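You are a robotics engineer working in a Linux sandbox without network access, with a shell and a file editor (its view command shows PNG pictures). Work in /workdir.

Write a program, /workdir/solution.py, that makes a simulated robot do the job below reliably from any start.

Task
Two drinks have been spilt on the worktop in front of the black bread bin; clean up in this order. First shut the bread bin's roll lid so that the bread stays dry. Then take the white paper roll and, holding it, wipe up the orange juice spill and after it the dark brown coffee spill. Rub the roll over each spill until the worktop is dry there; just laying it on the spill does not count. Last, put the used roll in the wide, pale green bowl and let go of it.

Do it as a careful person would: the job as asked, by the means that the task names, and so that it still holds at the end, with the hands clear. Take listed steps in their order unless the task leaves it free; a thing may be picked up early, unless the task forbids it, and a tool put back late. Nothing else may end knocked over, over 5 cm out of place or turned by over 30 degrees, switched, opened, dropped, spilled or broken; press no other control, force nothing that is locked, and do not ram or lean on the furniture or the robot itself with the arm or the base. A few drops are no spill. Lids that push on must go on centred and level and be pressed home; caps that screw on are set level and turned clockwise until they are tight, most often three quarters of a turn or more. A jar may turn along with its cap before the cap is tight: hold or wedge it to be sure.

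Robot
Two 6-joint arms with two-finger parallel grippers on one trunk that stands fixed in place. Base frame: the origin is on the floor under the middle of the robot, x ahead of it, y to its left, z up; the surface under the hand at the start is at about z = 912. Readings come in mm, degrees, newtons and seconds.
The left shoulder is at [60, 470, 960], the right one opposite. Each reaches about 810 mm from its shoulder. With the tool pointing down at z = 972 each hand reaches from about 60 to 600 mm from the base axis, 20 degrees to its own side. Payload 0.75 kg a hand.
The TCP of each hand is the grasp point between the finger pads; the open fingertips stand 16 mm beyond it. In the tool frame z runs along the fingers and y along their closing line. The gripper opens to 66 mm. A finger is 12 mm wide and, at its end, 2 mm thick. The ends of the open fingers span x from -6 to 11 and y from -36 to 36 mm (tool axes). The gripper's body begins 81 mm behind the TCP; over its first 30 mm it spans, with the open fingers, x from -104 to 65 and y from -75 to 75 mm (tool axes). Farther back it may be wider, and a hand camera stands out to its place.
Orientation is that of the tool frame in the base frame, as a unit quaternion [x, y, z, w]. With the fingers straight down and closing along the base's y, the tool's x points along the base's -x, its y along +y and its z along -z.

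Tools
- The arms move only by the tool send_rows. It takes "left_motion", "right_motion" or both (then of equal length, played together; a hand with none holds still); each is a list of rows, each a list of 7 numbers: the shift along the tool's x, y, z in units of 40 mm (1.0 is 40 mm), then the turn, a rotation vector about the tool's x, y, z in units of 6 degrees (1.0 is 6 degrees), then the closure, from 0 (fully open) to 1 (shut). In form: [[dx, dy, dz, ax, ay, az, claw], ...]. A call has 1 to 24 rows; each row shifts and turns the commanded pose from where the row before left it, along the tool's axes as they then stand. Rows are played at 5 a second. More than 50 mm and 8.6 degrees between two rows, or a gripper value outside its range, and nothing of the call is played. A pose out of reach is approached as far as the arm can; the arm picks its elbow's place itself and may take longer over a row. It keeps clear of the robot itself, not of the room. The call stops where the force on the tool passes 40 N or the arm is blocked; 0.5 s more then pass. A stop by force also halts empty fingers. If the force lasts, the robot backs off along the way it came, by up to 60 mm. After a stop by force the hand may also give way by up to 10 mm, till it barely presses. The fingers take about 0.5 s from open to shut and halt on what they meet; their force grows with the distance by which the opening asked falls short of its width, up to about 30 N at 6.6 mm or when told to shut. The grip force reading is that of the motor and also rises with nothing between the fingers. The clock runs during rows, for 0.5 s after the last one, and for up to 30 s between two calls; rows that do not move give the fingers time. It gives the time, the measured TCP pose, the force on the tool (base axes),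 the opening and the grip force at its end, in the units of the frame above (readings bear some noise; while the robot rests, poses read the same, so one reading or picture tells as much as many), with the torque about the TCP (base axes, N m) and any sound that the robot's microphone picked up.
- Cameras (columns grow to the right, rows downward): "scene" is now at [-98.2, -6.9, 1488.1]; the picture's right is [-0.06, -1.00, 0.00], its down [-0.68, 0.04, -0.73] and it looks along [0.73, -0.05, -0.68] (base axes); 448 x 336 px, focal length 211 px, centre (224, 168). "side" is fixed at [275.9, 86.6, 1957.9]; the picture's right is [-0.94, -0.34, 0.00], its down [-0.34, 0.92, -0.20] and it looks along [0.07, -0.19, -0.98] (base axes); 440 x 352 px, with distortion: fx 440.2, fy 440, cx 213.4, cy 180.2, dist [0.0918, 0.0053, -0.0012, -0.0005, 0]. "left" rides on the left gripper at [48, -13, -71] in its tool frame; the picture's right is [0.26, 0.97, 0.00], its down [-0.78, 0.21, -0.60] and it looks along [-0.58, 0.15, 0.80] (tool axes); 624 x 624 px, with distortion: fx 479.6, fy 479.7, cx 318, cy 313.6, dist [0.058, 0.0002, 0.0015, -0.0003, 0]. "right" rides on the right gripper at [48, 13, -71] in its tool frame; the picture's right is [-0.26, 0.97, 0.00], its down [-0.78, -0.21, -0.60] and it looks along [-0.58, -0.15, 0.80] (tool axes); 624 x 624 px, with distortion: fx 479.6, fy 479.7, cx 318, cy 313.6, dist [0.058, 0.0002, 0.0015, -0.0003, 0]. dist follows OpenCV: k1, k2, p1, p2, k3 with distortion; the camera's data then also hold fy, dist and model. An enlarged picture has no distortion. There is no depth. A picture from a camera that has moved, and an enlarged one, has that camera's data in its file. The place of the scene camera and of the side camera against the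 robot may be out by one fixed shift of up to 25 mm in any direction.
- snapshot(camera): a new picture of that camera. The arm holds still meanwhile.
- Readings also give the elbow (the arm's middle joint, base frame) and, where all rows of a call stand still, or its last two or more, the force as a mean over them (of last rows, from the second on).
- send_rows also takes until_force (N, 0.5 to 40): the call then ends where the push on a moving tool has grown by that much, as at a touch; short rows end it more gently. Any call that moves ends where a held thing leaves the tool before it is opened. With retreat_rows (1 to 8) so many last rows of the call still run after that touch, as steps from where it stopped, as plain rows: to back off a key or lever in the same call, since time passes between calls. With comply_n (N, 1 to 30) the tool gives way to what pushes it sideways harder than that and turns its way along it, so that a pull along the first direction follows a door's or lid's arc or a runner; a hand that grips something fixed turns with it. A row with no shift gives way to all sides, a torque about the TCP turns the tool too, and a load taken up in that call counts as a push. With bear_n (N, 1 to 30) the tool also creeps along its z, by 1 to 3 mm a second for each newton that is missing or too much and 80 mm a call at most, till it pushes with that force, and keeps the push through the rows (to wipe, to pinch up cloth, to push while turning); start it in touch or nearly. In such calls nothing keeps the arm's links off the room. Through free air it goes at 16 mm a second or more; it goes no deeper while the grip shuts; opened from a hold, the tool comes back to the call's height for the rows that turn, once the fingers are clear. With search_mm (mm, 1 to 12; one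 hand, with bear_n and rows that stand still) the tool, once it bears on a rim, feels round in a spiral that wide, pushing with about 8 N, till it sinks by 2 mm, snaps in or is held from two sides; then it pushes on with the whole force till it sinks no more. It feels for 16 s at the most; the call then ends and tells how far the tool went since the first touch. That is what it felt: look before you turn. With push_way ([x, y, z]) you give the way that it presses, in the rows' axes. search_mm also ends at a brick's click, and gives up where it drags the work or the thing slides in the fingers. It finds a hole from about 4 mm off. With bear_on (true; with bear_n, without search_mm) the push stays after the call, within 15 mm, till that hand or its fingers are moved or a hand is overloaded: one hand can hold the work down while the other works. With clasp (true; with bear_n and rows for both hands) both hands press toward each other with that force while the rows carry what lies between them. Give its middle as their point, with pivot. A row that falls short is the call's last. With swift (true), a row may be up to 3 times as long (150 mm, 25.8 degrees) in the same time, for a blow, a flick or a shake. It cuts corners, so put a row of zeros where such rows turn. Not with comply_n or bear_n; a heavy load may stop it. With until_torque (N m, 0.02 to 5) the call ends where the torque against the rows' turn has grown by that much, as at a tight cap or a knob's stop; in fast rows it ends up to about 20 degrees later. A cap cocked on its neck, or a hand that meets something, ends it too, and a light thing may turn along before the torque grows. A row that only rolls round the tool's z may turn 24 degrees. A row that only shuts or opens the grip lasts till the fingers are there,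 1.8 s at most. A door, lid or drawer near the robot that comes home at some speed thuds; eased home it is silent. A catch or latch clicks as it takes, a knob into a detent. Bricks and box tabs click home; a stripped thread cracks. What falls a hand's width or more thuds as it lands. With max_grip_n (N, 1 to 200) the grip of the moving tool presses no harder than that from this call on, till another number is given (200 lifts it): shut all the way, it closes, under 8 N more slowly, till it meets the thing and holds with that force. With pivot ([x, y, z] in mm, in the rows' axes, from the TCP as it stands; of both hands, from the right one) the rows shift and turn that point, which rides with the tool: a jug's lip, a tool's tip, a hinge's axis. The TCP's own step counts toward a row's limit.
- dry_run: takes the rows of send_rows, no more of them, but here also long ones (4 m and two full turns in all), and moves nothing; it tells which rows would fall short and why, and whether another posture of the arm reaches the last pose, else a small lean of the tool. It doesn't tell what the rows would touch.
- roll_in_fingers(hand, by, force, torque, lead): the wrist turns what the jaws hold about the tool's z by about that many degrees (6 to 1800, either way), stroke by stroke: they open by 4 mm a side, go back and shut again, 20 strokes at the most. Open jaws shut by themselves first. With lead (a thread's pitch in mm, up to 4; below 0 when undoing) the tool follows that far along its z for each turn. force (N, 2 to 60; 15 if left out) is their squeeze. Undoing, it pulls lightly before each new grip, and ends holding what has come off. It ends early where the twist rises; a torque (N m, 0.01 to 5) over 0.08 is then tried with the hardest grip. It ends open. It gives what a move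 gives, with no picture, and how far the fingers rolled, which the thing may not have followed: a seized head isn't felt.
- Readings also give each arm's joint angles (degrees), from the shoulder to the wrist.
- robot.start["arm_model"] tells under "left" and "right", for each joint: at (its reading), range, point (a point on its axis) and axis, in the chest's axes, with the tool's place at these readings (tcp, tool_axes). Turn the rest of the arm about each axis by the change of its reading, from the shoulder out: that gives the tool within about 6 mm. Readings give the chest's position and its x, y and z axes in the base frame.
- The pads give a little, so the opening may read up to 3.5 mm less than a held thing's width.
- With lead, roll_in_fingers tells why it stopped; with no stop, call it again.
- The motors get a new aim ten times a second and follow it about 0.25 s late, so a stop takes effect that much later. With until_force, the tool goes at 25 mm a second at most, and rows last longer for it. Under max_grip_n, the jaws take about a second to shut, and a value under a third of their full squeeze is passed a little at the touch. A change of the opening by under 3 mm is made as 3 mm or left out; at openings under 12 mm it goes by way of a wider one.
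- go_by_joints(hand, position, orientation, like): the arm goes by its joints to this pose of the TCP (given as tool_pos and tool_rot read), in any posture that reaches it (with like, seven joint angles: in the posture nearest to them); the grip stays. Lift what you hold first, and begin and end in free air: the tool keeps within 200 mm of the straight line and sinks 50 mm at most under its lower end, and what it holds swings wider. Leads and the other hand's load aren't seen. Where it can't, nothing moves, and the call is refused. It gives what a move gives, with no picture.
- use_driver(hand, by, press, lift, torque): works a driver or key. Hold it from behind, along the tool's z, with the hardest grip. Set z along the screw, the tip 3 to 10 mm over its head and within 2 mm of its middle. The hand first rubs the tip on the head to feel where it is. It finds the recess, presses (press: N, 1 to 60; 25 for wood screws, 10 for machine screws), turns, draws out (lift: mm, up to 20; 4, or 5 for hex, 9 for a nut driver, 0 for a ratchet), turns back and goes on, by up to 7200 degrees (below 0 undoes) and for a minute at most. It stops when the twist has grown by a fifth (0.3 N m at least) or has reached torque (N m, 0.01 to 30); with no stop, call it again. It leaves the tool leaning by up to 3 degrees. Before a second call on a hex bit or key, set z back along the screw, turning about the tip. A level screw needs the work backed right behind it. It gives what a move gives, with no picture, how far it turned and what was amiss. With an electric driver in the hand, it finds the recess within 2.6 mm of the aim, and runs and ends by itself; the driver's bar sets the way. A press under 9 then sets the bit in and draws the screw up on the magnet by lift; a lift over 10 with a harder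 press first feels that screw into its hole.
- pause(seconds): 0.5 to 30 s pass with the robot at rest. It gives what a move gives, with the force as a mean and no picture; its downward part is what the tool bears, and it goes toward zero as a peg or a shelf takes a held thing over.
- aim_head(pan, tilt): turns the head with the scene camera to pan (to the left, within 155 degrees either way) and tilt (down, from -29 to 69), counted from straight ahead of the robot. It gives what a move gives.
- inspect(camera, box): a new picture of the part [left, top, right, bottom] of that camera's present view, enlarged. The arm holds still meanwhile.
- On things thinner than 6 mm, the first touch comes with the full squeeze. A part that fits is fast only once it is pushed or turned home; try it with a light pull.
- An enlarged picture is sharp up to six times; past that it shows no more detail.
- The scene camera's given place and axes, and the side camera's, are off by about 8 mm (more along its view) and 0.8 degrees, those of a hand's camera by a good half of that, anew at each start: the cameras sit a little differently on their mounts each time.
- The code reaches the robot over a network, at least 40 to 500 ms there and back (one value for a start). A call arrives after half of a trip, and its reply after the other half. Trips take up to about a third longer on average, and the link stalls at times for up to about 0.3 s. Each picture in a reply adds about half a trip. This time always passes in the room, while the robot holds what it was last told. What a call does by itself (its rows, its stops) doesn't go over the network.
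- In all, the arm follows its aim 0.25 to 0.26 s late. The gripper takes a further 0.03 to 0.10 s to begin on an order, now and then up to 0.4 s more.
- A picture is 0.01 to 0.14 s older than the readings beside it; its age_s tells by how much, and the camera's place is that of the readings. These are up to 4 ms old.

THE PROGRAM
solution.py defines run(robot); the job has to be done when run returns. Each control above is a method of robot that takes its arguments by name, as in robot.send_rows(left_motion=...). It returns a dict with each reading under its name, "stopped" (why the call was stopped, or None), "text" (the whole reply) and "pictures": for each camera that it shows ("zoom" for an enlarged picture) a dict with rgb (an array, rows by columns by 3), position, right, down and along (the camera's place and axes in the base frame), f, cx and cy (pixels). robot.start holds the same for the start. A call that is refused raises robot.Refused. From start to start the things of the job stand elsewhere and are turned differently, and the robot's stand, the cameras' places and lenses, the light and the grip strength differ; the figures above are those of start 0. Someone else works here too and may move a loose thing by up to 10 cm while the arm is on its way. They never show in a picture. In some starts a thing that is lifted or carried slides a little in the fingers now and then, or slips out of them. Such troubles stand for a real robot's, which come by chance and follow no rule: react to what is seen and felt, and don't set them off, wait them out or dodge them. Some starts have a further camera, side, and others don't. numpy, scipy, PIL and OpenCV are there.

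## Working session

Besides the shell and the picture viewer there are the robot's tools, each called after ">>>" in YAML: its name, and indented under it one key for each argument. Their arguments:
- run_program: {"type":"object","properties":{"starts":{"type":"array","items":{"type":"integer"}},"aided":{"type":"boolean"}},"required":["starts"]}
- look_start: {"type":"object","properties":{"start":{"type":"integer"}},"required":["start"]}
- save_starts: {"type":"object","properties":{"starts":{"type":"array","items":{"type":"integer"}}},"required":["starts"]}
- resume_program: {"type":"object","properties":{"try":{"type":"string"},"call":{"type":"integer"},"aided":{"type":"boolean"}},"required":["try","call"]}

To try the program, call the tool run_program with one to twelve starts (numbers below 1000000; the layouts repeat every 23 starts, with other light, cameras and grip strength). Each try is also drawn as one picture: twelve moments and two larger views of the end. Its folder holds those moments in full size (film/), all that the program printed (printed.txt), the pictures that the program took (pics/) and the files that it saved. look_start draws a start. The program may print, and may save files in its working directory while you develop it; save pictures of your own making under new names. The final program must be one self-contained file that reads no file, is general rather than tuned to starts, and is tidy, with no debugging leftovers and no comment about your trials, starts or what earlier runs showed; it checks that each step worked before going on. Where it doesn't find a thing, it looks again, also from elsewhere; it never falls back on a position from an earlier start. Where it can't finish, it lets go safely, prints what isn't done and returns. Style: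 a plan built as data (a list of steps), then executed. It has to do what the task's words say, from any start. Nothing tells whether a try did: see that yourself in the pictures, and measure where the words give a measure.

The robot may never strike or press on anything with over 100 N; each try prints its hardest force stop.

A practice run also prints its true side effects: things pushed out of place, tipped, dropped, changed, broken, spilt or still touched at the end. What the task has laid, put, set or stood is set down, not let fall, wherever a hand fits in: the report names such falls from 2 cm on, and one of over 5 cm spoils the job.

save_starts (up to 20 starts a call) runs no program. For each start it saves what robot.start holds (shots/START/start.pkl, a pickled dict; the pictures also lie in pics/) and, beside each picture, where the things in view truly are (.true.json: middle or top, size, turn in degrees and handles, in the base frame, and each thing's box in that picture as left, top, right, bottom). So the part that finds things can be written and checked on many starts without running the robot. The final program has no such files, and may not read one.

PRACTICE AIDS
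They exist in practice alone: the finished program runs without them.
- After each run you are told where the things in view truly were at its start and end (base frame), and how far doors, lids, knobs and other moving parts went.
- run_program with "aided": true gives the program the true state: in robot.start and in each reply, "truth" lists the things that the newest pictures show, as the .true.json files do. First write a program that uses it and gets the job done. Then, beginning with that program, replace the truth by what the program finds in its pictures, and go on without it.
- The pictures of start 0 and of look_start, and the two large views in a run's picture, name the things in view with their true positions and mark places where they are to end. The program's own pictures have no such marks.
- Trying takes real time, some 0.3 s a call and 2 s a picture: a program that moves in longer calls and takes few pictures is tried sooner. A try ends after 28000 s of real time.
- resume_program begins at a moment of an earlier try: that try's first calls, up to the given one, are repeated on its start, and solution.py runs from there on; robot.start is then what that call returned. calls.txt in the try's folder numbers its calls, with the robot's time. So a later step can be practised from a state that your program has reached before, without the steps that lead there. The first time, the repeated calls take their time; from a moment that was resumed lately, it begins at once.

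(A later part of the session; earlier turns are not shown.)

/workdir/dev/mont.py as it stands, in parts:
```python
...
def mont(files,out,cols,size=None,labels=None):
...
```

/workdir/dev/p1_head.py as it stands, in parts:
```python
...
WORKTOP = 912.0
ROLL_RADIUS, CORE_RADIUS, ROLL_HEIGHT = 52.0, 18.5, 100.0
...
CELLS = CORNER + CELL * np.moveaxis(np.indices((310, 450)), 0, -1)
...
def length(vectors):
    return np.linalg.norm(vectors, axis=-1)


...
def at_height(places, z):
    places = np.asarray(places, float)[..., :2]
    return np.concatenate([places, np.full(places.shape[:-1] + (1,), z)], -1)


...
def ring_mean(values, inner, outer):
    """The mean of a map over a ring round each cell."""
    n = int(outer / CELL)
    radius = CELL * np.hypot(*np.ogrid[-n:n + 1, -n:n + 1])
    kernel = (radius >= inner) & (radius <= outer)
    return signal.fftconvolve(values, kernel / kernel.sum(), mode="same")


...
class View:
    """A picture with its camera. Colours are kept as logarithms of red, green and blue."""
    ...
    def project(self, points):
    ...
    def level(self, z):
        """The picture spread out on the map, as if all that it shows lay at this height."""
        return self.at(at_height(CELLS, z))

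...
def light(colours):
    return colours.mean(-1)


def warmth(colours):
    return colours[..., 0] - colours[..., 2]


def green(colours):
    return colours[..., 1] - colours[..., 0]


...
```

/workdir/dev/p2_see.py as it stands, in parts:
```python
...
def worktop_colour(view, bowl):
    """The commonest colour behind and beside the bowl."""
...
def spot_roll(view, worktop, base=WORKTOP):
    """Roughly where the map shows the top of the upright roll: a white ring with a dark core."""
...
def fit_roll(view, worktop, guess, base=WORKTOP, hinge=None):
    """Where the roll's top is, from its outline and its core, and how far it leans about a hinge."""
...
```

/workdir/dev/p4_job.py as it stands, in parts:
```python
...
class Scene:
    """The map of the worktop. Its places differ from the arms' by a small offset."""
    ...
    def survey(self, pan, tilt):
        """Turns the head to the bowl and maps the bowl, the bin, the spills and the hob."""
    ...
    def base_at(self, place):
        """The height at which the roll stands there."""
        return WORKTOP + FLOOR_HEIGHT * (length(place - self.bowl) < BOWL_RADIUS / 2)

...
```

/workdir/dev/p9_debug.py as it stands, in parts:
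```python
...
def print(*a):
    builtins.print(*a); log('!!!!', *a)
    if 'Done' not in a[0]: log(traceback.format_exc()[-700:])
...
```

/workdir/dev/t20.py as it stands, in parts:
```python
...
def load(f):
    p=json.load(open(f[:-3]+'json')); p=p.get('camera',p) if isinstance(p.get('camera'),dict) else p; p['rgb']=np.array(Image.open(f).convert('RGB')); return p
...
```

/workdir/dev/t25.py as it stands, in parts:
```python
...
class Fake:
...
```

```bash
cd /workdir; sed -n 300,355p dev/p4_job.py; cat dev/t25.py
```

```text
        return (arm.tcp - self.hand_over(arm, np.zeros(2), 0, self.turn_of(arm)))[:2]

    def in_reach(self, arm, places, turn, tilt, spare, lift=0.0):
        tcp = self.hand_over(arm, places, WORKTOP + ROLL_HEIGHT + lift, turn)
        return arm.overreach(tcp, tool_axes(turn, tilt)) < -spare

    def tilt_for(self, arm, places):
        """The least tilt of the fingers at which the arm reaches all these places with ease."""
        for tilt in HOLD_TILTS:
            if all(self.in_reach(arm, place, arm.bearing_to(place), tilt, EASY_SPARE) for place in places):
                break
        return tilt

    def sight_core(self, arm, guess, span):
        """Where a hand's camera sees the roll's core. If it is dazzled, the head camera stands in."""
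        scene, view = self.scene, arm.view()
        try:
            return fit_core(view, guess, span)
        except Trouble:
            if not view.dazzled:
                raise
        place = guess[:2] - self.offset
        view = scene.zoom(at_height((place + scene.bowl) / 2, WORKTOP + 40), 280)
        place, _ = fit_roll(view, worktop_colour(view, scene.bowl), place, scene.base_at(place))
        return at_height(place + self.offset, guess[2])

    def grasp(self, arm, place, tilt):
        """Guides one finger into the roll's core by the hand camera, and pinches the wall."""
        self.tilt = tilt
        axes = tool_axes(arm.bearing_to(place) + 5 * arm.side, tilt)
        depth = 29 - 0.4 * tilt
        to_tcp = -axes @ [1.25, -arm.side * OPENING / 2, FINGERTIP - depth]
        top = self.scene.base_at(place) + ROLL_HEIGHT
        core = at_height(place + self.offset, top)
        far = core + to_tcp - 110 * axes[:, 2]
        arm.move([far + 25 * UP - 35 * axes[:, 2], far], axes)
        core = self.sight_core(arm, core, 36)
        back = 55
        for _ in range(7):
            arm.come_to(core + to_tcp - back * axes[:, 2])
            before, core = core, self.sight_core(arm, at_height(core, top), 30)
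            if back < 40 and length(core - before) < 5:
                break
            back = 30 if length(core - before) < 15 else 70
        else:
            raise Trouble("the roll's core is not clear")
        goal = core + to_tcp
        aside = goal - arm.tcp - ((goal - arm.tcp) @ axes[:, 2]) * axes[:, 2]
        arm.move([arm.aim + aside, arm.aim + goal - arm.tcp], step=4)
        for _ in range(3):
            if length(goal - arm.tcp) > 3.5 and length(goal - arm.aim) < 30:
                arm.move_by(goal - arm.tcp, step=4)
        if length(goal - arm.tcp) > 8:
            raise Trouble("the finger does not go into the core")
        self.pinch(arm)
        self.stand_z, self.offsets = arm.tcp[2] - (self.scene.base_at(place) - WORKTOP), []
import sys,glob,json,os,re,time
from t20 import load,mont,Image
exec(''.join(open('/workdir/dev/'+f).read() for f in('p1_head.py','p2_see.py','p3_arm.py','p4_job.py')))
np.set_printoptions(precision=0,suppress=True)
class Fake:
    def __init__(s,d): s.f=sorted(f for f in glob.glob(d+'/pics/*.png') if os.path.basename(f)[:3]!='000' and os.path.exists(f[:-3]+'json')); s.d=d
    def nxt(s,k):
        while not s.f[0].endswith(k+'.png'): s.f.pop(0)
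        return {'pictures':{k:load(s.f.pop(0))}}
    def aim_head(s,**k): pass
    def snapshot(s,camera): return s.nxt(camera)
    def inspect(s,**k): return s.nxt('zoom')
def one(d):
    r=Fake(d); s=Scene(r); s.survey(0,0); out=d.split('start')[1]; im=np.zeros(CELLS.shape[:2]+(3,),np.uint8)
    im[length(CELLS-s.bowl)<103]=(90,140,90)
    for cam,name in(('right','juice'),('left','coffee')):
        try:
            v=View(r.snapshot(cam)['pictures'][cam]); 
            if cam=='left':
                s.bowl=np.array([float(x) for x in re.findall(r'look_under_rim None off.*bowl \[([^\]]*)\]',open(d+'/log.txt').read())[1].split()])
            t=time.time(); a=s.map_under_rim(v,name); out+=f' | {name} {a[1]:.0f} {a[2]} {area(s.wet[name]):.0f} {time.time()-t:.1f}s'
        except (Trouble,IndexError) as e: out+=f' | {e}'
        im[s.wet[name]]=(255,160,0) if cam=='right' else (160,60,20)
    return out,im[40:240,60:300][::-1,::-1]
if __name__=='__main__':
    from multiprocessing import Pool
    ds=sorted(glob.glob('/workdir/runs/02[348]_*'))
    res=Pool(6).map(one,ds)
    print('\n'.join(r[0] for r in res))
    mont([Image.fromarray(r[1]) for r in res],'/workdir/dev/m1.png',6,labels=[d.split('start')[1] for d in ds])
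```

```bash
cd /workdir; cat dev/p2_see.py
```

```text
# ---------------------------------------------------------------- finding things

def spot_bowl(view):
    """Roughly where the map shows a pale green disc of the bowl's size."""
    colours = np.nan_to_num(view.level(WORKTOP + RIM_HEIGHT))
    pale = (green(colours) < 0.35) & (light(colours) > np.percentile(light(colours), 95) - 0.9)
    tint = pale * np.maximum(green(colours) + 0.12, 0)
    rating = ring_mean(tint, 0, BOWL_RADIUS - 8) - ring_mean(tint, BOWL_RADIUS + 8, BOWL_RADIUS + 35)
    if rating.max() < 0.08:
        raise Trouble("the bowl is not in sight")
    return CELLS.reshape(-1, 2)[rating.argmax()]


def fit_bowl(view, guess, height_span=0.0):
    """The middle of the bowl's rim, sought also this far above and below its known height."""
    outward = at_height(heading(np.arange(0, 360, 3)), 0)
    middle = at_height(guess, WORKTOP + RIM_HEIGHT)
    sight = middle - view.eye
    fits = []
    for rise in lattice([height_span], 2)[:, 0]:
        start = middle + sight * rise / sight[2]
        shift, rating = fit_outline(view, start + BOWL_RADIUS * outward, outward,
                                    lambda inside, outside: np.tanh(green(inside - outside) / 0.15),
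                                    [((24, 24, 0), 3, 4), ((3, 3, 0), 0.5, 1.5)])
        fits.append((rating, start + shift))
    rating, middle = max(fits, key=lambda fit: fit[0])
    if rating < 0.3:
        raise Trouble("the bowl's rim is not clear")
    return middle


def worktop_colour(view, bowl):
    """The commonest colour behind and beside the bowl."""
    off = CELLS - bowl
    colours = view.level(WORKTOP)[(abs(length(off) - 220) < 100) & (off[..., 0] > 0)]
    colours = colours[np.isfinite(light(colours))]
    if len(colours) < 500:
        raise Trouble("the worktop is not in sight")
    colours = colours[light(colours) > np.percentile(light(colours), 80) - 0.6]
    choices = np.arange(-0.3, 0.6, 0.01)
    alike = abs(warmth(colours) - choices[:, None]) < 0.05
    return np.median(colours[alike[alike.sum(1).argmax()]], axis=0)


def spot_roll(view, worktop, base=WORKTOP):
    """Roughly where the map shows the top of the upright roll: a white ring with a dark core."""
    colours = np.nan_to_num(view.level(base + ROLL_HEIGHT) - worktop, nan=-1.0)
    shade = np.clip(light(colours), -0.3, 0.6)
    white = (warmth(colours) < -0.04) & (green(colours) < 0.14) & (shade > 0)
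    ring = ring_mean(shade, CORE_RADIUS + 5, ROLL_RADIUS - 6)
    share = ring_mean(white, CORE_RADIUS + 5, ROLL_RADIUS - 6)
    rating = np.minimum(ring - ring_mean(shade, 0, CORE_RADIUS - 4), 0.4) * share ** 3
    if rating.max() < 0.12:
        raise Trouble("the roll is not seen standing upright")
    return CELLS.reshape(-1, 2)[rating.argmax()]


def fit_roll(view, worktop, guess, base=WORKTOP, hinge=None):
    """Where the roll's top is, from its outline and its core, and how far it leans about a hinge."""
    away = bearing(guess - view.eye[:2])
    back = at_height(heading(away + np.arange(-80, 81, 8)), 0)
    sides = np.repeat(at_height(heading(away + np.array([-94, 94])), 0), 14, axis=0)
    drops = np.tile(np.linspace(8, ROLL_HEIGHT - 8, 14), 2)[:, None]
    core = at_height(heading(np.arange(0, 360, 20)), 0)
    points = np.vstack([(ROLL_RADIUS - 1) * back - UP, -(ROLL_RADIUS - 1) * back - (ROLL_HEIGHT - 1) * UP,
                        ROLL_RADIUS * sides - drops * UP, CORE_RADIUS * core])
    outward = np.vstack([back, -back, sides, -core])

    def contrast(inside, outside):
        paper = (light(inside - worktop) > -0.7) * np.clip(0.15 - warmth(inside - worktop) / 0.12, 0, 1)
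        step = np.hypot(light(inside - outside), 2 * warmth(inside - outside))
        return paper * np.tanh(step / 0.3)

    fits = []
    for lean in [0] if hinge is None else range(-9, 31, 3):
        turn = Rotation.from_rotvec(lean * (UP if hinge is None else hinge), degrees=True)
        top = at_height(guess, base + heading(abs(lean)) @ [ROLL_HEIGHT, ROLL_RADIUS])
        shift, rating = fit_outline(view, top + turn.apply(points), turn.apply(outward), contrast,
                                    [((36, 36, 0), 2, 3), ((3, 3, 0), 0.5, 1.5)])
        fits.append((rating, guess + shift[:2], lean))
    rating, place, lean = max(fits, key=lambda fit: fit[0])
    if rating < 0.22:
        raise Trouble("the roll's outline is not clear")
    return place, lean


def fit_core(view, guess, span):
    """The middle of the roll's top in a hand camera's picture, from the core's mouth and the far edge."""
    mouth = at_height(heading(np.arange(0, 360, 10)), 0)
    back = at_height(heading(bearing(guess - view.eye) + np.arange(-90, 91, 10)), 0)
    points = np.vstack([CORE_RADIUS * mouth, ROLL_RADIUS * back - UP])
    on_mouth = np.arange(len(points)) < len(mouth)

    def contrast(inside, outside):
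        step = light(inside - outside)
        return (light(inside) > 4.3) * np.tanh(np.where(on_mouth, step, abs(step)) / 0.2)

    shift, rating = fit_outline(view, guess + points, np.vstack([-mouth, back]), contrast,
                                [((span, span, 16), 2, 8), ((10, 10, 10), 1, 3.5), ((1, 1, 1), 0.5, 2.5)])
    paper = light(view.at(guess + shift + np.vstack([26 * mouth, 40 * mouth])))
    paper = paper[np.isfinite(paper)]
    if rating < 0.33 or not len(paper) or np.mean(abs(paper - np.percentile(paper, 65)) < 0.15) < 0.45:
        raise Trouble("the roll's core is not where it was")
    return guess + shift


def fit_fingers(view, tcp, axes, gap):
    """How far a hand camera's given place is out, in tool axes, from the open fingers' edges."""
    points, outward = [], []
    for side, taper in ((-1, 0.17), (1, 0.135)):
        for back in np.linspace(1, 36, 24):
            points.append([-4 - taper * back, side * gap / 2, FINGERTIP - back])
            outward.append([-1, 0, taper])
        for x in np.linspace(-3.3, 5.8, 16):
            points.append([x, side * gap / 2, FINGERTIP])
            outward.append([0, 0, 1])
    shift, rating = fit_outline(view, tcp + np.array(points) @ axes.T, np.array(outward) @ axes.T,
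                                lambda inside, outside: np.tanh(abs(light(inside - outside)) / 0.35),
                                [((13, 13, 13), 1, 3), ((1.5, 1.5, 1.5), 0.25, 1.5)])
    return -shift @ axes, rating


def fit_bin_front(view, worktop, bowl):
    """A point on the top edge of the bin's tan front strip, and the way into the bin."""
    colours = np.nan_to_num(view.level(WORKTOP + STRIP_HEIGHT) - worktop)
    dark = light(colours) < -0.85
    tan = ~dark & (warmth(colours) > 0.05) & (CELLS[..., 0] > bowl[0])
    edge = np.roll(dark, -3, axis=0) & np.roll(tan, 3, axis=0) & np.roll(tan, 9, axis=0)
    behind_another = np.roll(np.cumsum(edge, axis=0), 15, axis=0) > 0       # such as the bread's crust
    points = CELLS[edge & ~behind_another]
    best = np.zeros(len(points), bool)
    for inward in heading(np.arange(-30, 30.1, 0.5)):
        depth = points @ inward
        counts = np.convolve(np.bincount(np.maximum(depth, 0).astype(int), minlength=12), np.ones(12), "same")
        on_line = abs(depth - counts.argmax()) < 7
        if on_line.sum() > best.sum():
            best = on_line
    if area(best) < 0.33 * 12 * BIN_WIDTH:
        raise Trouble("the bread bin is not in sight")
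    x, y = points[best].T
    slope, intercept = np.polyfit(y, x, 1)
    middle = np.mean(np.percentile(y, [2, 98]))
    return np.array([intercept + slope * middle, middle]), unit(np.array([1.0, -slope]))


def fit_bar(view, guess, along, span, side, step):
    """Lines of sight to the two ends of the handle's bar, sought within span of a guess.

    The bar is brighter by at least step than what lies this far to either side of it, and by far
    more than their mean. To a dazzled camera, the glare on the lid is as bright as the bar.
    """
    step, mean_step = (-0.3, 0.55) if view.dazzled else (step, 1.2)
    across = unit(np.cross(along, guess - view.eye))
    ticks, rows = np.arange(-110, 110, 0.5), np.arange(-span - side, span + side, 1.0)
    best = (0.0, None)
    for slant in np.radians(np.arange(-7, 7.1, 1)):
        chart = guess + ticks[:, None] * (along + slant * across) + rows[:, None, None] * across
        shade = np.nan_to_num(light(view.at(chart)), nan=4.0)
        bar = ndimage.maximum_filter1d(shade, 3, axis=0)[side:-side]
        below, above = shade[:-2 * side], shade[2 * side:]
        ridge = np.minimum(bar - (below + above) / 2 - mean_step, bar - np.maximum(below, above) - step)
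        total = np.cumsum(np.clip(ridge, -0.6, 0.4), axis=1)
        gain = total - np.minimum.accumulate(total, axis=1)
        row, last = np.unravel_index(gain.argmax(), gain.shape)
        first = total[row, :last + 1].argmin()
        if gain[row, last] > best[0]:
            best = (gain[row, last], chart[row + side, [first, last]])
    if best[1] is None or abs(length(best[1][1] - best[1][0]) / HANDLE_LENGTH - 1) > 0.3:
        raise Trouble("the lid's handle is not clear")
    return unit(best[1] - view.eye)


def find_spills(view, worktop, open_top):
    """The cells of the orange juice and of the dark coffee."""
    colours = np.nan_to_num(view.level(WORKTOP) - worktop)
    spills = {}
    for name, shade in (("juice", light(colours) > -0.55), ("coffee", light(colours) <= -0.55)):
        core = ndimage.binary_opening((warmth(colours) > 0.33) & shade & open_top, iterations=3)
        found = patches(core, 1000)
        if not found:
            raise Trouble(f"the {name} is not in sight")
        spills[name] = ndimage.binary_fill_holes((distance_to(found[0]) < 9) & (warmth(colours) > 0.2) & open_top)
    return spills


def align_with_map(view, worktop, wet, dry, bowl):
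    """Where a hand camera sees a spill's outline and the bowl's rim: the turn and shift for View.moved."""
    slope = np.stack(np.gradient(ndimage.gaussian_filter(wet.astype(float), 2)), -1)
    edge = wet & ~ndimage.binary_erosion(wet) & (distance_to(dry) < 8)
    if edge.sum() < 40:
        raise Trouble("too little of the spill's outline is seen")
    off_spill, off_bowl = -unit(slope[edge][::3]), heading(np.arange(0, 360, 9))
    outward = at_height(np.vstack([off_spill, off_bowl]), 0)
    points = np.vstack([at_height(CELLS[edge][::3] + CELL / 2 * off_spill, WORKTOP),
                        at_height(bowl + BOWL_RADIUS * off_bowl, WORKTOP + RIM_HEIGHT)])
    on_spill = points[:, 2] == WORKTOP
    about = points[on_spill].mean(0)

    def contrast(inside, outside):
        within, without = (np.tanh((warmth(c - worktop) - 0.25) / 0.15) for c in (inside, outside))
        return np.where(on_spill, (within - without) / 2, np.tanh(green(inside - outside) / 0.15))

    rough, _ = fit_outline(view, points, outward, contrast, [((66, 66, 20), 4, 9)])
    fits = []
    for turn in np.arange(-8, 8.1, 1):
        shift, rating = fit_outline(view.moved(about, turn, rough), points, outward, contrast,
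                                    [((9, 9, 9), 3, 5), ((2, 2, 2), 1, 3)])
        fits.append((rating, turn, rough + Rotation.from_euler("z", turn, degrees=True).apply(shift)))
    rating, turn, shift = max(fits, key=lambda fit: fit[0])
    if rating < 0.25:
        raise Trouble("the hand camera does not show the spill")
    return about, turn, shift
```

```bash
cd /workdir; cat dev/p1_head.py
```

```text
"""Shut the bread bin, wipe up the juice and then the coffee with the paper roll, and put
the roll in the bowl.

The head camera maps the worktop and checks each step. The hand cameras guide the fingers
to the lid's handle and into the roll's core, and look under the bowl's rim. Lengths are
in mm and angles in degrees.
"""
import copy

import cv2
import numpy as np
from scipy import ndimage, signal
from scipy.spatial.transform import Rotation

# The things.
WORKTOP = 912.0
ROLL_RADIUS, CORE_RADIUS, ROLL_HEIGHT = 52.0, 18.5, 100.0
BOWL_RADIUS, RIM_HEIGHT, FLOOR_HEIGHT = 103.0, 47.0, 9.0
BIN_WIDTH, STRIP_HEIGHT, PLINTH = 350.0, 33.0, 4.0      # the plinth juts out under the strip
AXLE_DEPTH, AXLE_HEIGHT, LID_RADIUS = 153.0, 30.0, 152.0
HANDLE_RADIUS, HANDLE_LENGTH = 169.0, 100.0
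HANDLE_JUT = HANDLE_RADIUS - AXLE_DEPTH                 # before the strip, lid shut
HANDLE_SHUT, HANDLE_PLAY = 10.0, 1.5                    # its angle over the axle, lid shut

# The robot.
FINGERTIP, OPENING = 16.0, 66.0
WRIST, REACH = 200.0, 603.0                             # TCP to wrist, wrist to shoulder
EASY_SPARE = 32.0                                       # nearer full reach, friction reads as force

# How the roll is held and used. One finger goes into its core, the other outside its wall.
# The fingers slant no more than the reach needs, and go only a little way in: a slanted finger
# that spans much of the round core holds the jaws wider apart and levers the roll over.
HOLD_TILTS, FETCH_TILT, HOLD_ASIDE, SNUG_GAP = range(16, 37, 2), 50, 33.0, 30.2
CARRY_HEIGHT, CARRY_LEAN, RIM_CLEARANCE, RUB_FORCE = 30.0, 7.0, 15.0, 3.0
RIM_GAP, HANDLE_GAP = 6.0, 15.0                         # kept from the bowl, and when passing the bin
MOST_NUDGE, NUDGE_SLACK = 30.0, 9.0                     # of the bowl, if it overhangs a spill
BIN_PUSHES = (9.0, 13.0, 16.0, 19.0, 22.0)              # of the aim beyond the bin's first place
MOST_RECESS = 6.0                                       # of the bin: the wall is close behind it
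RUB_ROUNDS = 8
SPECK, DROP, SMEAR, DROPS = 16.0, 40.0, 150.0, 250.0    # wet areas

# The map of the worktop: one point for each cell.
CELL = 2.0
CORNER = np.array([200.0, -560.0])
CELLS = CORNER + CELL * np.moveaxis(np.indices((310, 450)), 0, -1)
UP = np.array([0.0, 0.0, 1.0])


class Trouble(Exception):
    """A step did not work out this time."""


# ---------------------------------------------------------------- geometry

def length(vectors):
    return np.linalg.norm(vectors, axis=-1)


def unit(vectors):
    return vectors / np.maximum(length(vectors), 1e-9)[..., None]


def heading(angle):
    """Level unit vectors, turned to the left from straight ahead."""
    return np.stack([np.cos(np.radians(angle)), np.sin(np.radians(angle))], -1)


def bearing(vector):
    return np.degrees(np.arctan2(vector[..., 1], vector[..., 0]))


def at_height(places, z):
    places = np.asarray(places, float)[..., :2]
    return np.concatenate([places, np.full(places.shape[:-1] + (1,), z)], -1)


def lattice(spans, step):
    """All offsets on a regular grid within the given spans."""
    ticks = [step * np.arange(-int(span / step), int(span / step) + 1) for span in spans]
    return np.stack(np.meshgrid(*ticks), -1).reshape(-1, len(spans)).astype(float)


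def along_path(points, count):
    """So many evenly spaced points on a path, from its first point to its last."""
    way = np.concatenate([[0], np.cumsum(length(np.diff(points, axis=0)))])
    return np.stack([np.interp(np.linspace(0, way[-1], count), way, c) for c in points.T], -1)


def path_length(points):
    return length(np.diff(points, axis=0)).sum()


def cell_of(places):
    index = np.round((places - CORNER) / CELL).astype(int)
    return tuple(np.moveaxis(np.clip(index, 0, np.array(CELLS.shape[:2]) - 1), -1, 0))


def nearest_in(mask, places):
    """For each place, the nearest cell of the mask."""
    if not mask.any():
        raise Trouble("there is no room for the roll")
    index = ndimage.distance_transform_edt(~mask, return_distances=False, return_indices=True)
    return CELLS[tuple(index)][cell_of(places)]


def area(mask):
    return mask.sum() * CELL ** 2


def distance_to(mask):
    if not mask.any():
        return np.full(mask.shape, np.inf)
    return ndimage.distance_transform_edt(~mask) * CELL


def ring_mean(values, inner, outer):
    """The mean of a map over a ring round each cell."""
    n = int(outer / CELL)
    radius = CELL * np.hypot(*np.ogrid[-n:n + 1, -n:n + 1])
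    kernel = (radius >= inner) & (radius <= outer)
    return signal.fftconvolve(values, kernel / kernel.sum(), mode="same")


def patches(mask, least_area):
    """The connected parts of a map that are large enough, the largest first."""
    labels, _ = ndimage.label(mask)
    areas = np.bincount(labels.ravel())[1:] * CELL ** 2
    return [labels == i + 1 for i in np.argsort(-areas) if areas[i] >= least_area]


# ---------------------------------------------------------------- pictures

class View:
    """A picture with its camera. Colours are kept as logarithms of red, green and blue."""

    def __init__(self, picture, shift=0.0):
        self.eye = np.array(picture["position"], float) + shift
        self.axes = np.array([picture[k] for k in ("right", "down", "along")], float)
        self.focal = np.array([picture["f"], picture.get("fy", picture["f"])], float)
        self.centre = np.array([picture["cx"], picture["cy"]], float)
        self.dist = np.array(picture.get("dist", np.zeros(5)), float)
        smooth = cv2.GaussianBlur(picture["rgb"].astype(np.float32), (0, 0), 0.8)
        self.colours = np.log(smooth + 8)
        self.size = np.array(smooth.shape[1::-1])
        self.dazzled = np.mean(smooth.min(-1) > 248) > 0.2

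    def project(self, points):
        x, y, z = np.moveaxis((points - self.eye) @ self.axes.T, -1, 0)
        z = np.maximum(z, 1.0)
        x, y = np.clip(x / z, -3, 3), np.clip(y / z, -3, 3)
        k1, k2, p1, p2, k3 = self.dist
        r2 = x * x + y * y
        gain = 1 + r2 * (k1 + r2 * (k2 + r2 * k3))
        u = x * gain + 2 * p1 * x * y + p2 * (r2 + 2 * x * x)
        v = y * gain + 2 * p2 * x * y + p1 * (r2 + 2 * y * y)
        return np.stack([u, v], -1) * self.focal + self.centre

    def at_pixels(self, pixels):
        """The colours at these pixels; NaN outside the picture."""
        flat = (pixels - 0.5).astype(np.float32).reshape(-1, pixels.shape[-2], 2)
        parts = [cv2.remap(self.colours, flat[i:i + 30000], None, cv2.INTER_LINEAR,
                           borderValue=(np.nan,) * 3) for i in range(0, len(flat), 30000)]
        return np.concatenate(parts).reshape(pixels.shape[:-1] + (3,))

    def at(self, points):
        return self.at_pixels(self.project(points))

    def level(self, z):
        """The picture spread out on the map, as if all that it shows lay at this height."""
        return self.at(at_height(CELLS, z))

    def behind(self, place, radius, heights):
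        """The cells that a round thing hides, if it is that wide at those heights."""
        shares = np.asarray(heights, float) / (self.eye[2] - WORKTOP)
        sights = [CELLS + share * (self.eye[:2] - CELLS) for share in shares]
        return np.any([length(sight - place) < radius for sight in sights], axis=0)

    def moved(self, about, turn, shift):
        """This view for a camera that saw the map turned and shifted like that."""
        back = Rotation.from_euler("z", -turn, degrees=True)
        view = copy.copy(self)
        view.eye, view.axes = about + back.apply(self.eye - about - shift), back.apply(self.axes)
        return view


def light(colours):
    return colours.mean(-1)


def warmth(colours):
    return colours[..., 0] - colours[..., 2]


def green(colours):
    return colours[..., 1] - colours[..., 0]


def fit_outline(view, points, outward, contrast, stages):
    """Shifts an outline in space until it lies on edges of the picture.

    outward points across the outline. contrast(inside, outside) rates each point from its two
    colours. Each stage is (spans, step, half the edge's width in pixels). Gives the shift and
    its mean rating.
    """
    best, rating = np.zeros(3), 0.0
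    for spans, step, width in stages:
        across = view.project(points + best + 0.5 * outward) - view.project(points + best)
        shifts = best + lattice(spans, step)
        pixels = view.project(points + shifts[:, None])
        across = width * unit(across)
        rated = contrast(view.at_pixels(pixels - across), view.at_pixels(pixels + across))
        ratings = np.nan_to_num(rated).mean(-1)
        best, rating = shifts[ratings.argmax()], ratings.max()
    return best, rating
```

```bash
cd /workdir; cat dev/t20.py | head -30; cat > dev/t50.py <<'EOF'
from t25 import *
d='/workdir/runs/046_start168'
r=Fake(d); s=Scene(r); s.survey(0,0)
print('bowl',s.bowl,'shift',s.shift)
ims=[]
for a,b in (('033','034'),('061','062'),('073','074'),('092','093'),('111','112')):
    v=View(load(f'{d}/pics/{a}_scene.png'),s.shift)
    w=worktop_colour(v,s.bowl)
    g=spot_roll(v,w)
    z=View(load(f'{d}/pics/{b}_zoom.png'),s.shift)
    try: p=fit_roll(z,worktop_colour(z,s.bowl),g,s.base_at(g))
    except Trouble as e: p=e
    print(a,g,p)
    if a=='033':
        im=Image.open(f'{d}/pics/{a}_scene.png').convert('RGB').resize((448*3,336*3),Image.LANCZOS)
        from PIL import ImageDraw
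        dr=ImageDraw.Draw(im)
        for q,c in ((g,'red'),(np.array([428,3]),'blue')):
            u=v.project(at_height(q,1012))*3; dr.ellipse([u[0]-6,u[1]-6,u[0]+6,u[1]+6],outline=c,width=2)
        im.save('/workdir/dev/m1.png')
EOF
cd dev; python3 t50.py
```

```text
import sys,glob,json,os,re
sys.path.insert(0,'/workdir/dev')
exec(open('/workdir/dev/p1_head.py').read()+open('/workdir/dev/p2_see.py').read())
from PIL import Image, ImageDraw
from mont import mont
np.set_printoptions(precision=0,suppress=True)
def load(f):
    p=json.load(open(f[:-3]+'json')); p=p.get('camera',p) if isinstance(p.get('camera'),dict) else p; p['rgb']=np.array(Image.open(f).convert('RGB')); return p
def cases():
    for d in sorted(glob.glob('/workdir/runs/0[12]*')):
        for f in sorted(glob.glob(d+'/pics/*right.png')):
            if not os.path.exists(f[:-3]+'json'): continue
            p=load(f); a=np.array(p['along']); e=np.array(p['position'])
            if e[0]>440 and 1080<e[2]<1200 and a[0]>0.75 and a[2]>-0.3:
                n=int(d.split('start')[-1])%23
                t=json.load(open(f'/workdir/shots/{n}/pics/000_scene.true.json')); t=t if isinstance(t,list) else t.get('things',t)
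                lid=[x for x in t if x['name']=='bread bin roll'][0]['centre']
                yield f,p,np.array([lid[0]-7-169*np.cos(np.radians(57.5)),lid[1],942+169*np.sin(np.radians(57.5))])
if __name__=='__main__':
    ims=[];lab=[];seen=set()
    for f,p,true in cases():
        if int(f.split('/')[3][:3])<14: continue
        v=View(p); along=np.array([0,1.,0])
        try: s=fit_bar(v,true+[-5,-5,8],along,30)
        except Trouble as e: print(f,e); continue
        r=np.linalg.lstsq(s.T*[-1,1],100*along,rcond=None)[0]; h=v.eye+r@s/2
        print(f[14:],h-true,r)
        k=f.split('/')[3].split('_')[1]
        if k in seen and k!='start31': continue
        seen.add(k)
bowl [ 324. -214.] shift [ -0.  -0. -16.]
033 [304. 196.] (array([320., 176.]), 0)
061 [304. 196.] (array([336., 167.]), 0)
073 [304. 196.] (array([320., 176.]), 0)
092 [370. 176.] (array([384., 177.]), 0)
111 [304. 196.] (array([337., 188.]), 0)
```

View /workdir/dev/m1.png

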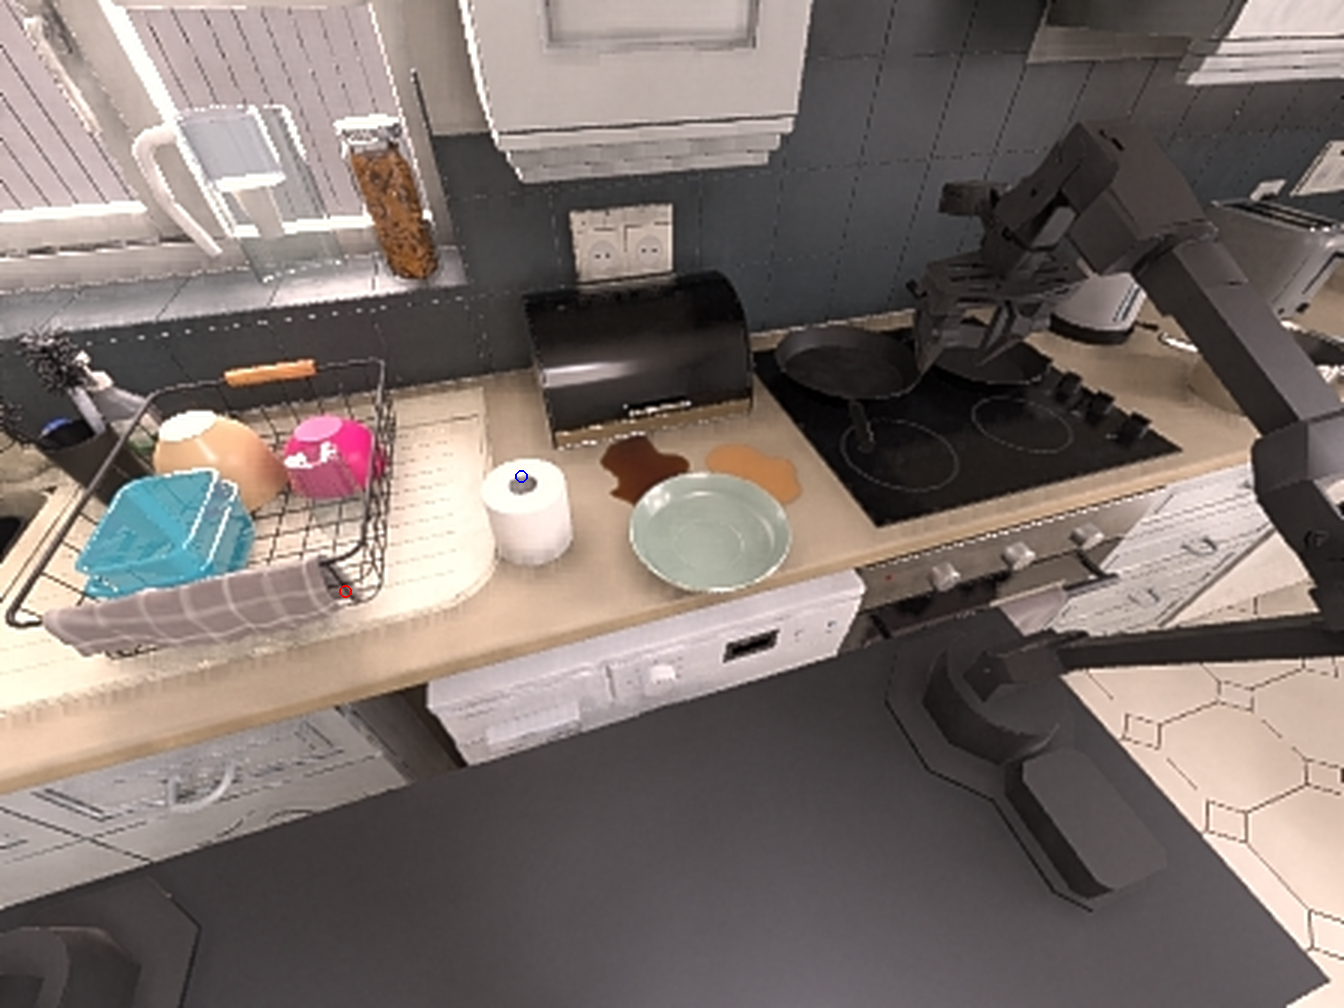

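```bash
cd /workdir; ls shots | tr '\n' ' '; echo; ls runs | wc -l; python3 - <<'EOF'
import json
t=json.load(open('/workdir/shots/7/pics/000_scene.true.json'))
t=t if isinstance(t,list) else t.get('things',t)
for x in t: print(x)
EOF
nproc
```

```text
0 1 10 11 12 13 14 15 16 17 176 18 19 199 2 20 200 201 202 203 204 205 206 207 208 209 21 210 211 212 213 214 215 216 217 218 219 22 222 23 24 245 25 26 268 27 28 29 291 3 30 31 314 337 360 383 4 406 429 452 475 498 5 521 544 567 590 6 613 7 700 701 702 703 704 705 706 707 708 709 710 711 712 713 714 715 716 717 718 719 720 721 722 723 724 725 726 727 728 729 730 731 732 733 734 735 736 737 738 739 740 741 742 743 744 745 746 747 748 749 750 751 752 753 754 755 756 757 758 759 8 9 
171
{'name': 'bread bin roll', 'centre': [772.0, -225.0, 1076.0], 'handles': [[677.0, -225.0, 1083.0]], 'moves': 'turns', 'axis': [0.0, 1.0, 0.0], 'pivot': [765.0, -225.0, 942.0], 'now': 48.0, 'shut_open': [0.0, 68.0], 'box': [208, 144, 270, 162]}
{'name': 'toilet roll', 'centre': [428.0, 3.0, 964.0], 'size': [104.0, 104.0, 100.0], 'yaw': 87.0, 'tilt': 2, 'foot_top_z': [912.0, 1015.0], 'box': [188, 194, 214, 228]}
{'name': 'pasta bowl4', 'top': [340.0, -220.0, 919.0], 'size': [95.0, 95.0], 'yaw': 0.0}
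{'name': 'checked tea towel', 'centre': [368.0, 340.0, 982.0], 'corners': [[371.0, 463.0, 1003.0], [349.0, 465.0, 969.0], [354.0, 224.0, 1023.0], [377.0, 214.0, 931.0]], 'top_z': 1025.0, 'own_corners': [[377.0, 214.0, 931.0], [393.0, 426.0, 920.0], [349.0, 465.0, 969.0], [361.0, 234.0, 941.0]], 'lies_open': 0.25, 'box': [63, 218, 150, 243]}
{'name': 'pasta bowl', 'centre': [340.0, -220.0, 935.0], 'size': [210.0, 205.0, 47.0], 'yaw': 0.0, 'tilt': 0, 'foot_top_z': [912.0, 959.0], 'box': [232, 202, 285, 245]}
{'name': 'food tub', 'centre': [485.0, 413.0, 978.0], 'size': [146.0, 101.0, 100.0], 'yaw': 0.0, 'tilt': 1, 'foot_top_z': [927.0, 1029.0], 'box': [75, 189, 118, 223]}
{'name': 'food tub', 'centre': [485.0, 415.0, 961.0], 'size': [160.0, 115.0, 75.0], 'yaw': 0.0, 'tilt': 1, 'foot_top_z': [923.0, 1000.0], 'box': [75, 193, 123, 226]}
{'name': 'glass', 'centre': [538.0, 253.0, 978.0], 'size': [72.0, 70.0, 110.0], 'yaw': 0.0, 'tilt': 176, 'foot_top_z': [920.0, 1036.0], 'box': [137, 184, 155, 212]}
{'name': 'dish rack', 'centre': [577.0, 345.0, 976.0], 'size': [446.0, 335.0, 120.0], 'yaw': 0.0, 'tilt': 0, 'foot_top_z': [914.0, 1037.0], 'handles': [[789.0, 345.0, 1026.0]], 'box': [53, 160, 166, 244]}
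{'name': 'dish brush', 'centre': [677.0, 595.0, 1030.0], 'size': [42.0, 42.0, 225.0], 'yaw': 1.0, 'tilt': 16, 'foot_top_z': [914.0, 1146.0], 'handles': [[675.0, 596.0, 1037.0]], 'box': [48, 157, 79, 181]}
{'name': 'mixing bowl', 'centre': [650.0, 417.0, 983.0], 'size': [140.0, 136.0, 115.0], 'yaw': 0.0, 'tilt': 179, 'foot_top_z': [924.0, 1041.0], 'box': [101, 173, 135, 202]}
{'name': 'washing machine start button', 'centre': [249.0, -394.0, 776.0], 'handles': [[247.0, -394.0, 776.0]], 'moves': 'slides', 'axis': [1.0, 0.0, 0.0], 'now': -0.0, 'shut_open': [0.0, 2.0]}
{'name': 'bottle brush', 'centre': [720.0, 553.0, 1032.0], 'size': [42.0, 42.0, 225.0], 'yaw': 0.0, 'tilt': 9, 'foot_top_z': [917.0, 1148.0], 'handles': [[721.0, 553.0, 1040.0]], 'box': [76, 149, 93, 177]}
2
```

```bash
cd /workdir/dev; cat > t51.py <<'EOF'
from t25 import *
import matplotlib; matplotlib.use('Agg')
d='/workdir/runs/046_start168'
r=Fake(d); s=Scene(r); s.survey(0,0)
view=View(load(f'{d}/pics/033_scene.png'),s.shift)
worktop=worktop_colour(view,s.bowl); print(np.exp(worktop)-8)
colours = np.nan_to_num(view.level(WORKTOP + ROLL_HEIGHT) - worktop, nan=-1.0)
shade = np.clip(light(colours), -0.3, 0.6)
white = (warmth(colours) < -0.04) & (green(colours) < 0.14) & (shade > 0)
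ring = ring_mean(shade, CORE_RADIUS + 5, ROLL_RADIUS - 6)
share = ring_mean(white, CORE_RADIUS + 5, ROLL_RADIUS - 6)
core=ring_mean(shade, 0, CORE_RADIUS - 4)
rating = np.minimum(ring - core, 0.4) * share ** 3
np.set_printoptions(precision=2)
for p in ([304,196],[420,3]):
    m=length(CELLS-p)<25; i=np.where(m,rating,-9).argmax(); f=lambda a:a.reshape(-1)[i]
    print(CELLS.reshape(-1,2)[i],f(rating),f(ring),f(core),f(share), colours.reshape(-1,3)[i+12], )
a=np.clip(np.exp(colours+worktop)-8,0,255).astype(np.uint8)
ims=[a,np.repeat((white*255).astype(np.uint8)[...,None],3,-1),np.repeat(np.clip(rating*600,0,255).astype(np.uint8)[...,None],3,-1)]
mont([Image.fromarray(x[::-1,::-1]) for x in ims],'/workdir/dev/m1.png',3)
EOF
sed -i '/matplotlib/d' t51.py; python3 t51.py
```

```text
[168. 142. 119.]
[304. 196.] 0.13289975808171023 0.16349842963826333 -0.13454377910432802 0.7639802631578947 [-0.09 -0.07  0.05]
[398.  -8.] 0.00787585965912853 0.48559558867983676 0.32915131526230734 0.36924342105263175 [0.28 0.42 0.55]
```

View /workdir/dev/m1.png

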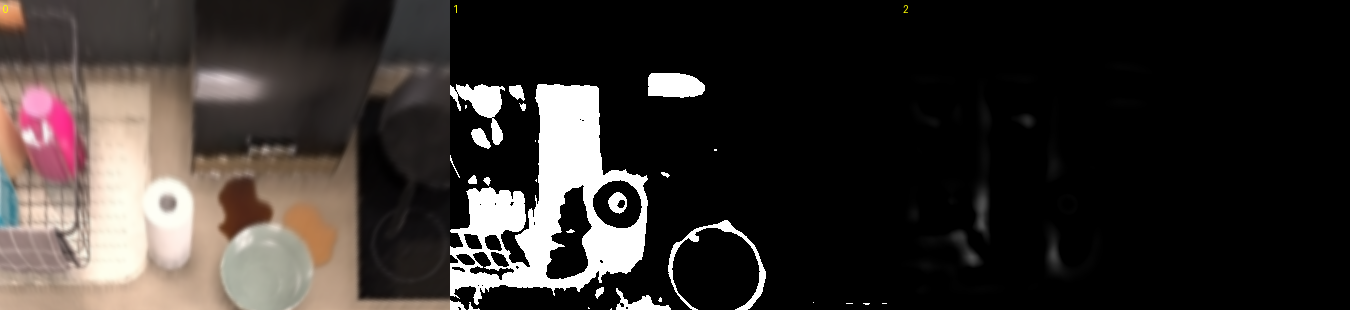

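```bash
cd /workdir/dev; cat > t52.py <<'EOF'
from t25 import *
import pickle
def truth(n):
    t=json.load(open(f'/workdir/shots/{n}/pics/000_scene.true.json')); t=t if isinstance(t,list) else t.get('things',t)
    g=lambda name:[x for x in t if x['name']==name][0]['centre']
    return np.array(g('toilet roll')[:2]),np.array(g('pasta bowl')[:2])
def cases():
    out=[]
    for n in sorted(int(x) for x in os.listdir('/workdir/shots')):
        try: out.append((f'shot{n}',f'/workdir/shots/{n}/pics/000_scene.png',*truth(n)))
        except IndexError: pass
    seen=set()
    for d in sorted(glob.glob('/workdir/runs/0[34]*'),reverse=True):
        n=int(d.split('start')[1]); f=d+'/pics/009_scene.png'
        if n in seen or not os.path.exists(f) or not os.path.exists(f[:-3]+'json'): continue
        seen.add(n); out.append((f'run{n}',f,*truth(n%23)))
    return out
if __name__=='__main__':
    rows=[]
    for name,f,roll,bowl in cases():
        v=View(load(f)); w=worktop_colour(v,bowl)
        rows.append((name,np.exp(w)-8,light(w),warmth(w),green(w)))
    a=np.array([r[2:] for r in rows]); np.set_printoptions(precision=2)
    print(len(rows)); print(np.percentile(a,[0,2,10,50,90,98,100],axis=0))
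    for r in sorted(rows,key=lambda r:-r[2])[:8]: print(r)
    print([r for r in rows if r[0]=='run168'])
EOF
python3 t52.py
```

```text
157
[[ 4.67 -0.24 -0.17]
 [ 4.74  0.06 -0.14]
 [ 4.84  0.13 -0.11]
 [ 4.97  0.2  -0.08]
 [ 5.12  0.26 -0.04]
 [ 5.2   0.28 -0.  ]
 [ 5.3   0.35  0.19]]
('run123', array([211.04, 191.79, 173.08], dtype=float32), np.float32(5.2951665), np.float32(0.19029903), np.float32(-0.09199381))
('shot268', array([182.87, 182.69, 170.12], dtype=float32), np.float32(5.2282386), np.float32(0.06913185), np.float32(-0.00091934204))
('run733', array([189.43, 181.2 , 165.12], dtype=float32), np.float32(5.227392), np.float32(0.13142872), np.float32(-0.042577744))
('run129', array([191.96, 174.89, 155.26], dtype=float32), np.float32(5.200763), np.float32(0.20279789), np.float32(-0.08924818))
('shot733', array([182.  , 174.83, 159.63], dtype=float32), np.float32(5.192428), np.float32(0.12528372), np.float32(-0.038481236))
('shot738', array([188.31, 173.04, 151.62], dtype=float32), np.float32(5.1837444), np.float32(0.2069006), np.float32(-0.08098602))
('shot713', array([156.69, 174.11, 173.68], dtype=float32), np.float32(5.1703053), np.float32(-0.09821224), np.float32(0.10055733))
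('run167', array([182.43, 169.02, 151.09], dtype=float32), np.float32(5.1650224), np.float32(0.17979288), np.float32(-0.07299852))
[('run168', array([168.72, 142.43, 119.75], dtype=float32), np.float32(5.0127006), np.float32(0.3245201), np.float32(-0.16109943))]
```

```bash
cd /workdir/dev; cat > t53.py <<'EOF'
from t52 import *
def old(view, worktop, base=WORKTOP):
    colours = np.nan_to_num(view.level(base + ROLL_HEIGHT) - worktop, nan=-1.0)
    shade = np.clip(light(colours), -0.3, 0.6)
    white = (warmth(colours) < -0.04) & (green(colours) < 0.14) & (shade > 0)
    ring = ring_mean(shade, CORE_RADIUS + 5, ROLL_RADIUS - 6)
    share = ring_mean(white, CORE_RADIUS + 5, ROLL_RADIUS - 6)
    return np.minimum(ring - ring_mean(shade, 0, CORE_RADIUS - 4), 0.4) * share ** 3
def new(view, worktop, base=WORKTOP):
    raw=view.level(base + ROLL_HEIGHT)
    colours = np.nan_to_num(raw - worktop, nan=-1.0)
    shade = np.clip(light(colours), -0.3, 0.6)
    white = (warmth(colours) < -0.04) & (green(colours) < 0.14) & (shade > 0) | (raw.min(-1) > np.log(235+8))
    ring = ring_mean(shade, CORE_RADIUS + 5, ROLL_RADIUS - 6)
    share = ring_mean(white, CORE_RADIUS + 5, ROLL_RADIUS - 6)
    return np.minimum(ring - ring_mean(shade, 0, CORE_RADIUS - 4), 0.4) * share ** 3
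def new2(view, worktop, base=WORKTOP):
    raw=view.level(base + ROLL_HEIGHT)
    colours = np.nan_to_num(raw - worktop, nan=-1.0)
    shade = np.clip(light(colours), -0.3, 0.6)
    white = (warmth(colours) < -0.04) & (green(colours) < 0.14) & (shade > 0) | (raw.min(-1) > np.log(225+8))|(raw[...,0]>np.log(250+8))&(warmth(colours) < -0.04)
    ring = ring_mean(shade, CORE_RADIUS + 5, ROLL_RADIUS - 6)
    share = ring_mean(white, CORE_RADIUS + 5, ROLL_RADIUS - 6)
    return np.minimum(ring - ring_mean(shade, 0, CORE_RADIUS - 4), 0.4) * share ** 3
AUG={'id':(1,1,1),'bright':(1.2,1.2,1.2),'dark':(.8,.8,.8),'warm':(1.17,1.1,1.03),'cool':(1.03,1.1,1.17)}
def one(c):
    name,f,roll,bowl=c; p=load(f); out={}
    for k,g in AUG.items():
        q=dict(p); q['rgb']=np.clip(np.where(p['rgb']>=253,np.maximum(p['rgb']*np.array(g),253 if k!='dark' else 0),p['rgb']*np.array(g)),0,255)
        v=View(q); w=worktop_colour(v,bowl); near=length(CELLS-roll)<45
        for fn in FNS:
            r=fn(v,w); out[k,fn.__name__]=(r[near].max(),r[~near&(length(CELLS-roll)>70)].max())
    return name,out
FNS=(old,new,new2)
if __name__=='__main__':
    from multiprocessing import Pool
    res=Pool(2).map(one,[c for c in cases() if c[0].startswith('run')])
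    np.set_printoptions(precision=2)
    for key in res[0][1]:
        a=np.array([r[1][key] for r in res])
        bad=[(r[0],*np.round(r[1][key],2).tolist()) for r in res if r[1][key][0]<max(0.14,r[1][key][1]*1.3)]
        print(key,np.percentile(a[:,0],[0,10,50]),np.percentile(a[:,1],[50,90,100]),len(res),bad[:8])
EOF
time python3 t53.py
```

```text
('id', 'old') [0.01 0.39 0.4 ] [0.16 0.25 0.28] 25 [('run168', 0.01, 0.14)]
('id', 'new') [0.24 0.39 0.4 ] [0.16 0.25 0.28] 25 []
('id', 'new2') [0.24 0.4  0.4 ] [0.16 0.25 0.28] 25 []
('bright', 'old') [0.   0.24 0.38] [0.14 0.22 0.27] 25 [('run168', 0.0, 0.08), ('run123', -0.0, 0.0)]
('bright', 'new') [0.09 0.26 0.38] [0.14 0.22 0.27] 25 [('run123', 0.09, 0.05)]
('bright', 'new2') [0.09 0.26 0.38] [0.14 0.22 0.27] 25 [('run123', 0.09, 0.07)]
('dark', 'old') [0.01 0.39 0.4 ] [0.16 0.24 0.27] 25 [('run168', 0.01, 0.14)]
('dark', 'new') [0.01 0.39 0.4 ] [0.16 0.24 0.27] 25 [('run168', 0.01, 0.14)]
('dark', 'new2') [0.01 0.39 0.4 ] [0.16 0.24 0.27] 25 [('run168', 0.01, 0.14)]
('warm', 'old') [0.   0.   0.05] [0.11 0.21 0.27] 25 [('run168', 0.0, 0.05), ('run164', 0.07, 0.14), ('run162', 0.03, 0.13), ('run159', 0.02, 0.11), ('run157', 0.01, 0.1), ('run154', 0.05, 0.12), ('run151', 0.0, 0.07), ('run148', 0.01, 0.13)]
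('warm', 'new') [0.16 0.32 0.4 ] [0.14 0.23 0.27] 25 [('run123', 0.16, 0.14)]
('warm', 'new2') [0.16 0.33 0.4 ] [0.15 0.23 0.27] 25 [('run123', 0.16, 0.14)]
('cool', 'old') [0.  0.  0.4] [0.14 0.24 0.28] 25 [('run169', 0.0, 0.06), ('run167', 0.0, 0.05), ('run163', 0.01, 0.1), ('run161', 0.01, 0.08), ('run160', 0.04, 0.14), ('run733', 0.0, 0.05), ('run730', 0.01, 0.14), ('run152', 0.0, 0.03)]
('cool', 'new') [0.16 0.32 0.4 ] [0.15 0.24 0.28] 25 []
('cool', 'new2') [0.16 0.33 0.4 ] [0.15 0.24 0.28] 25 []
real	0m6.414s
user	0m11.845s
sys	0m0.160s
```

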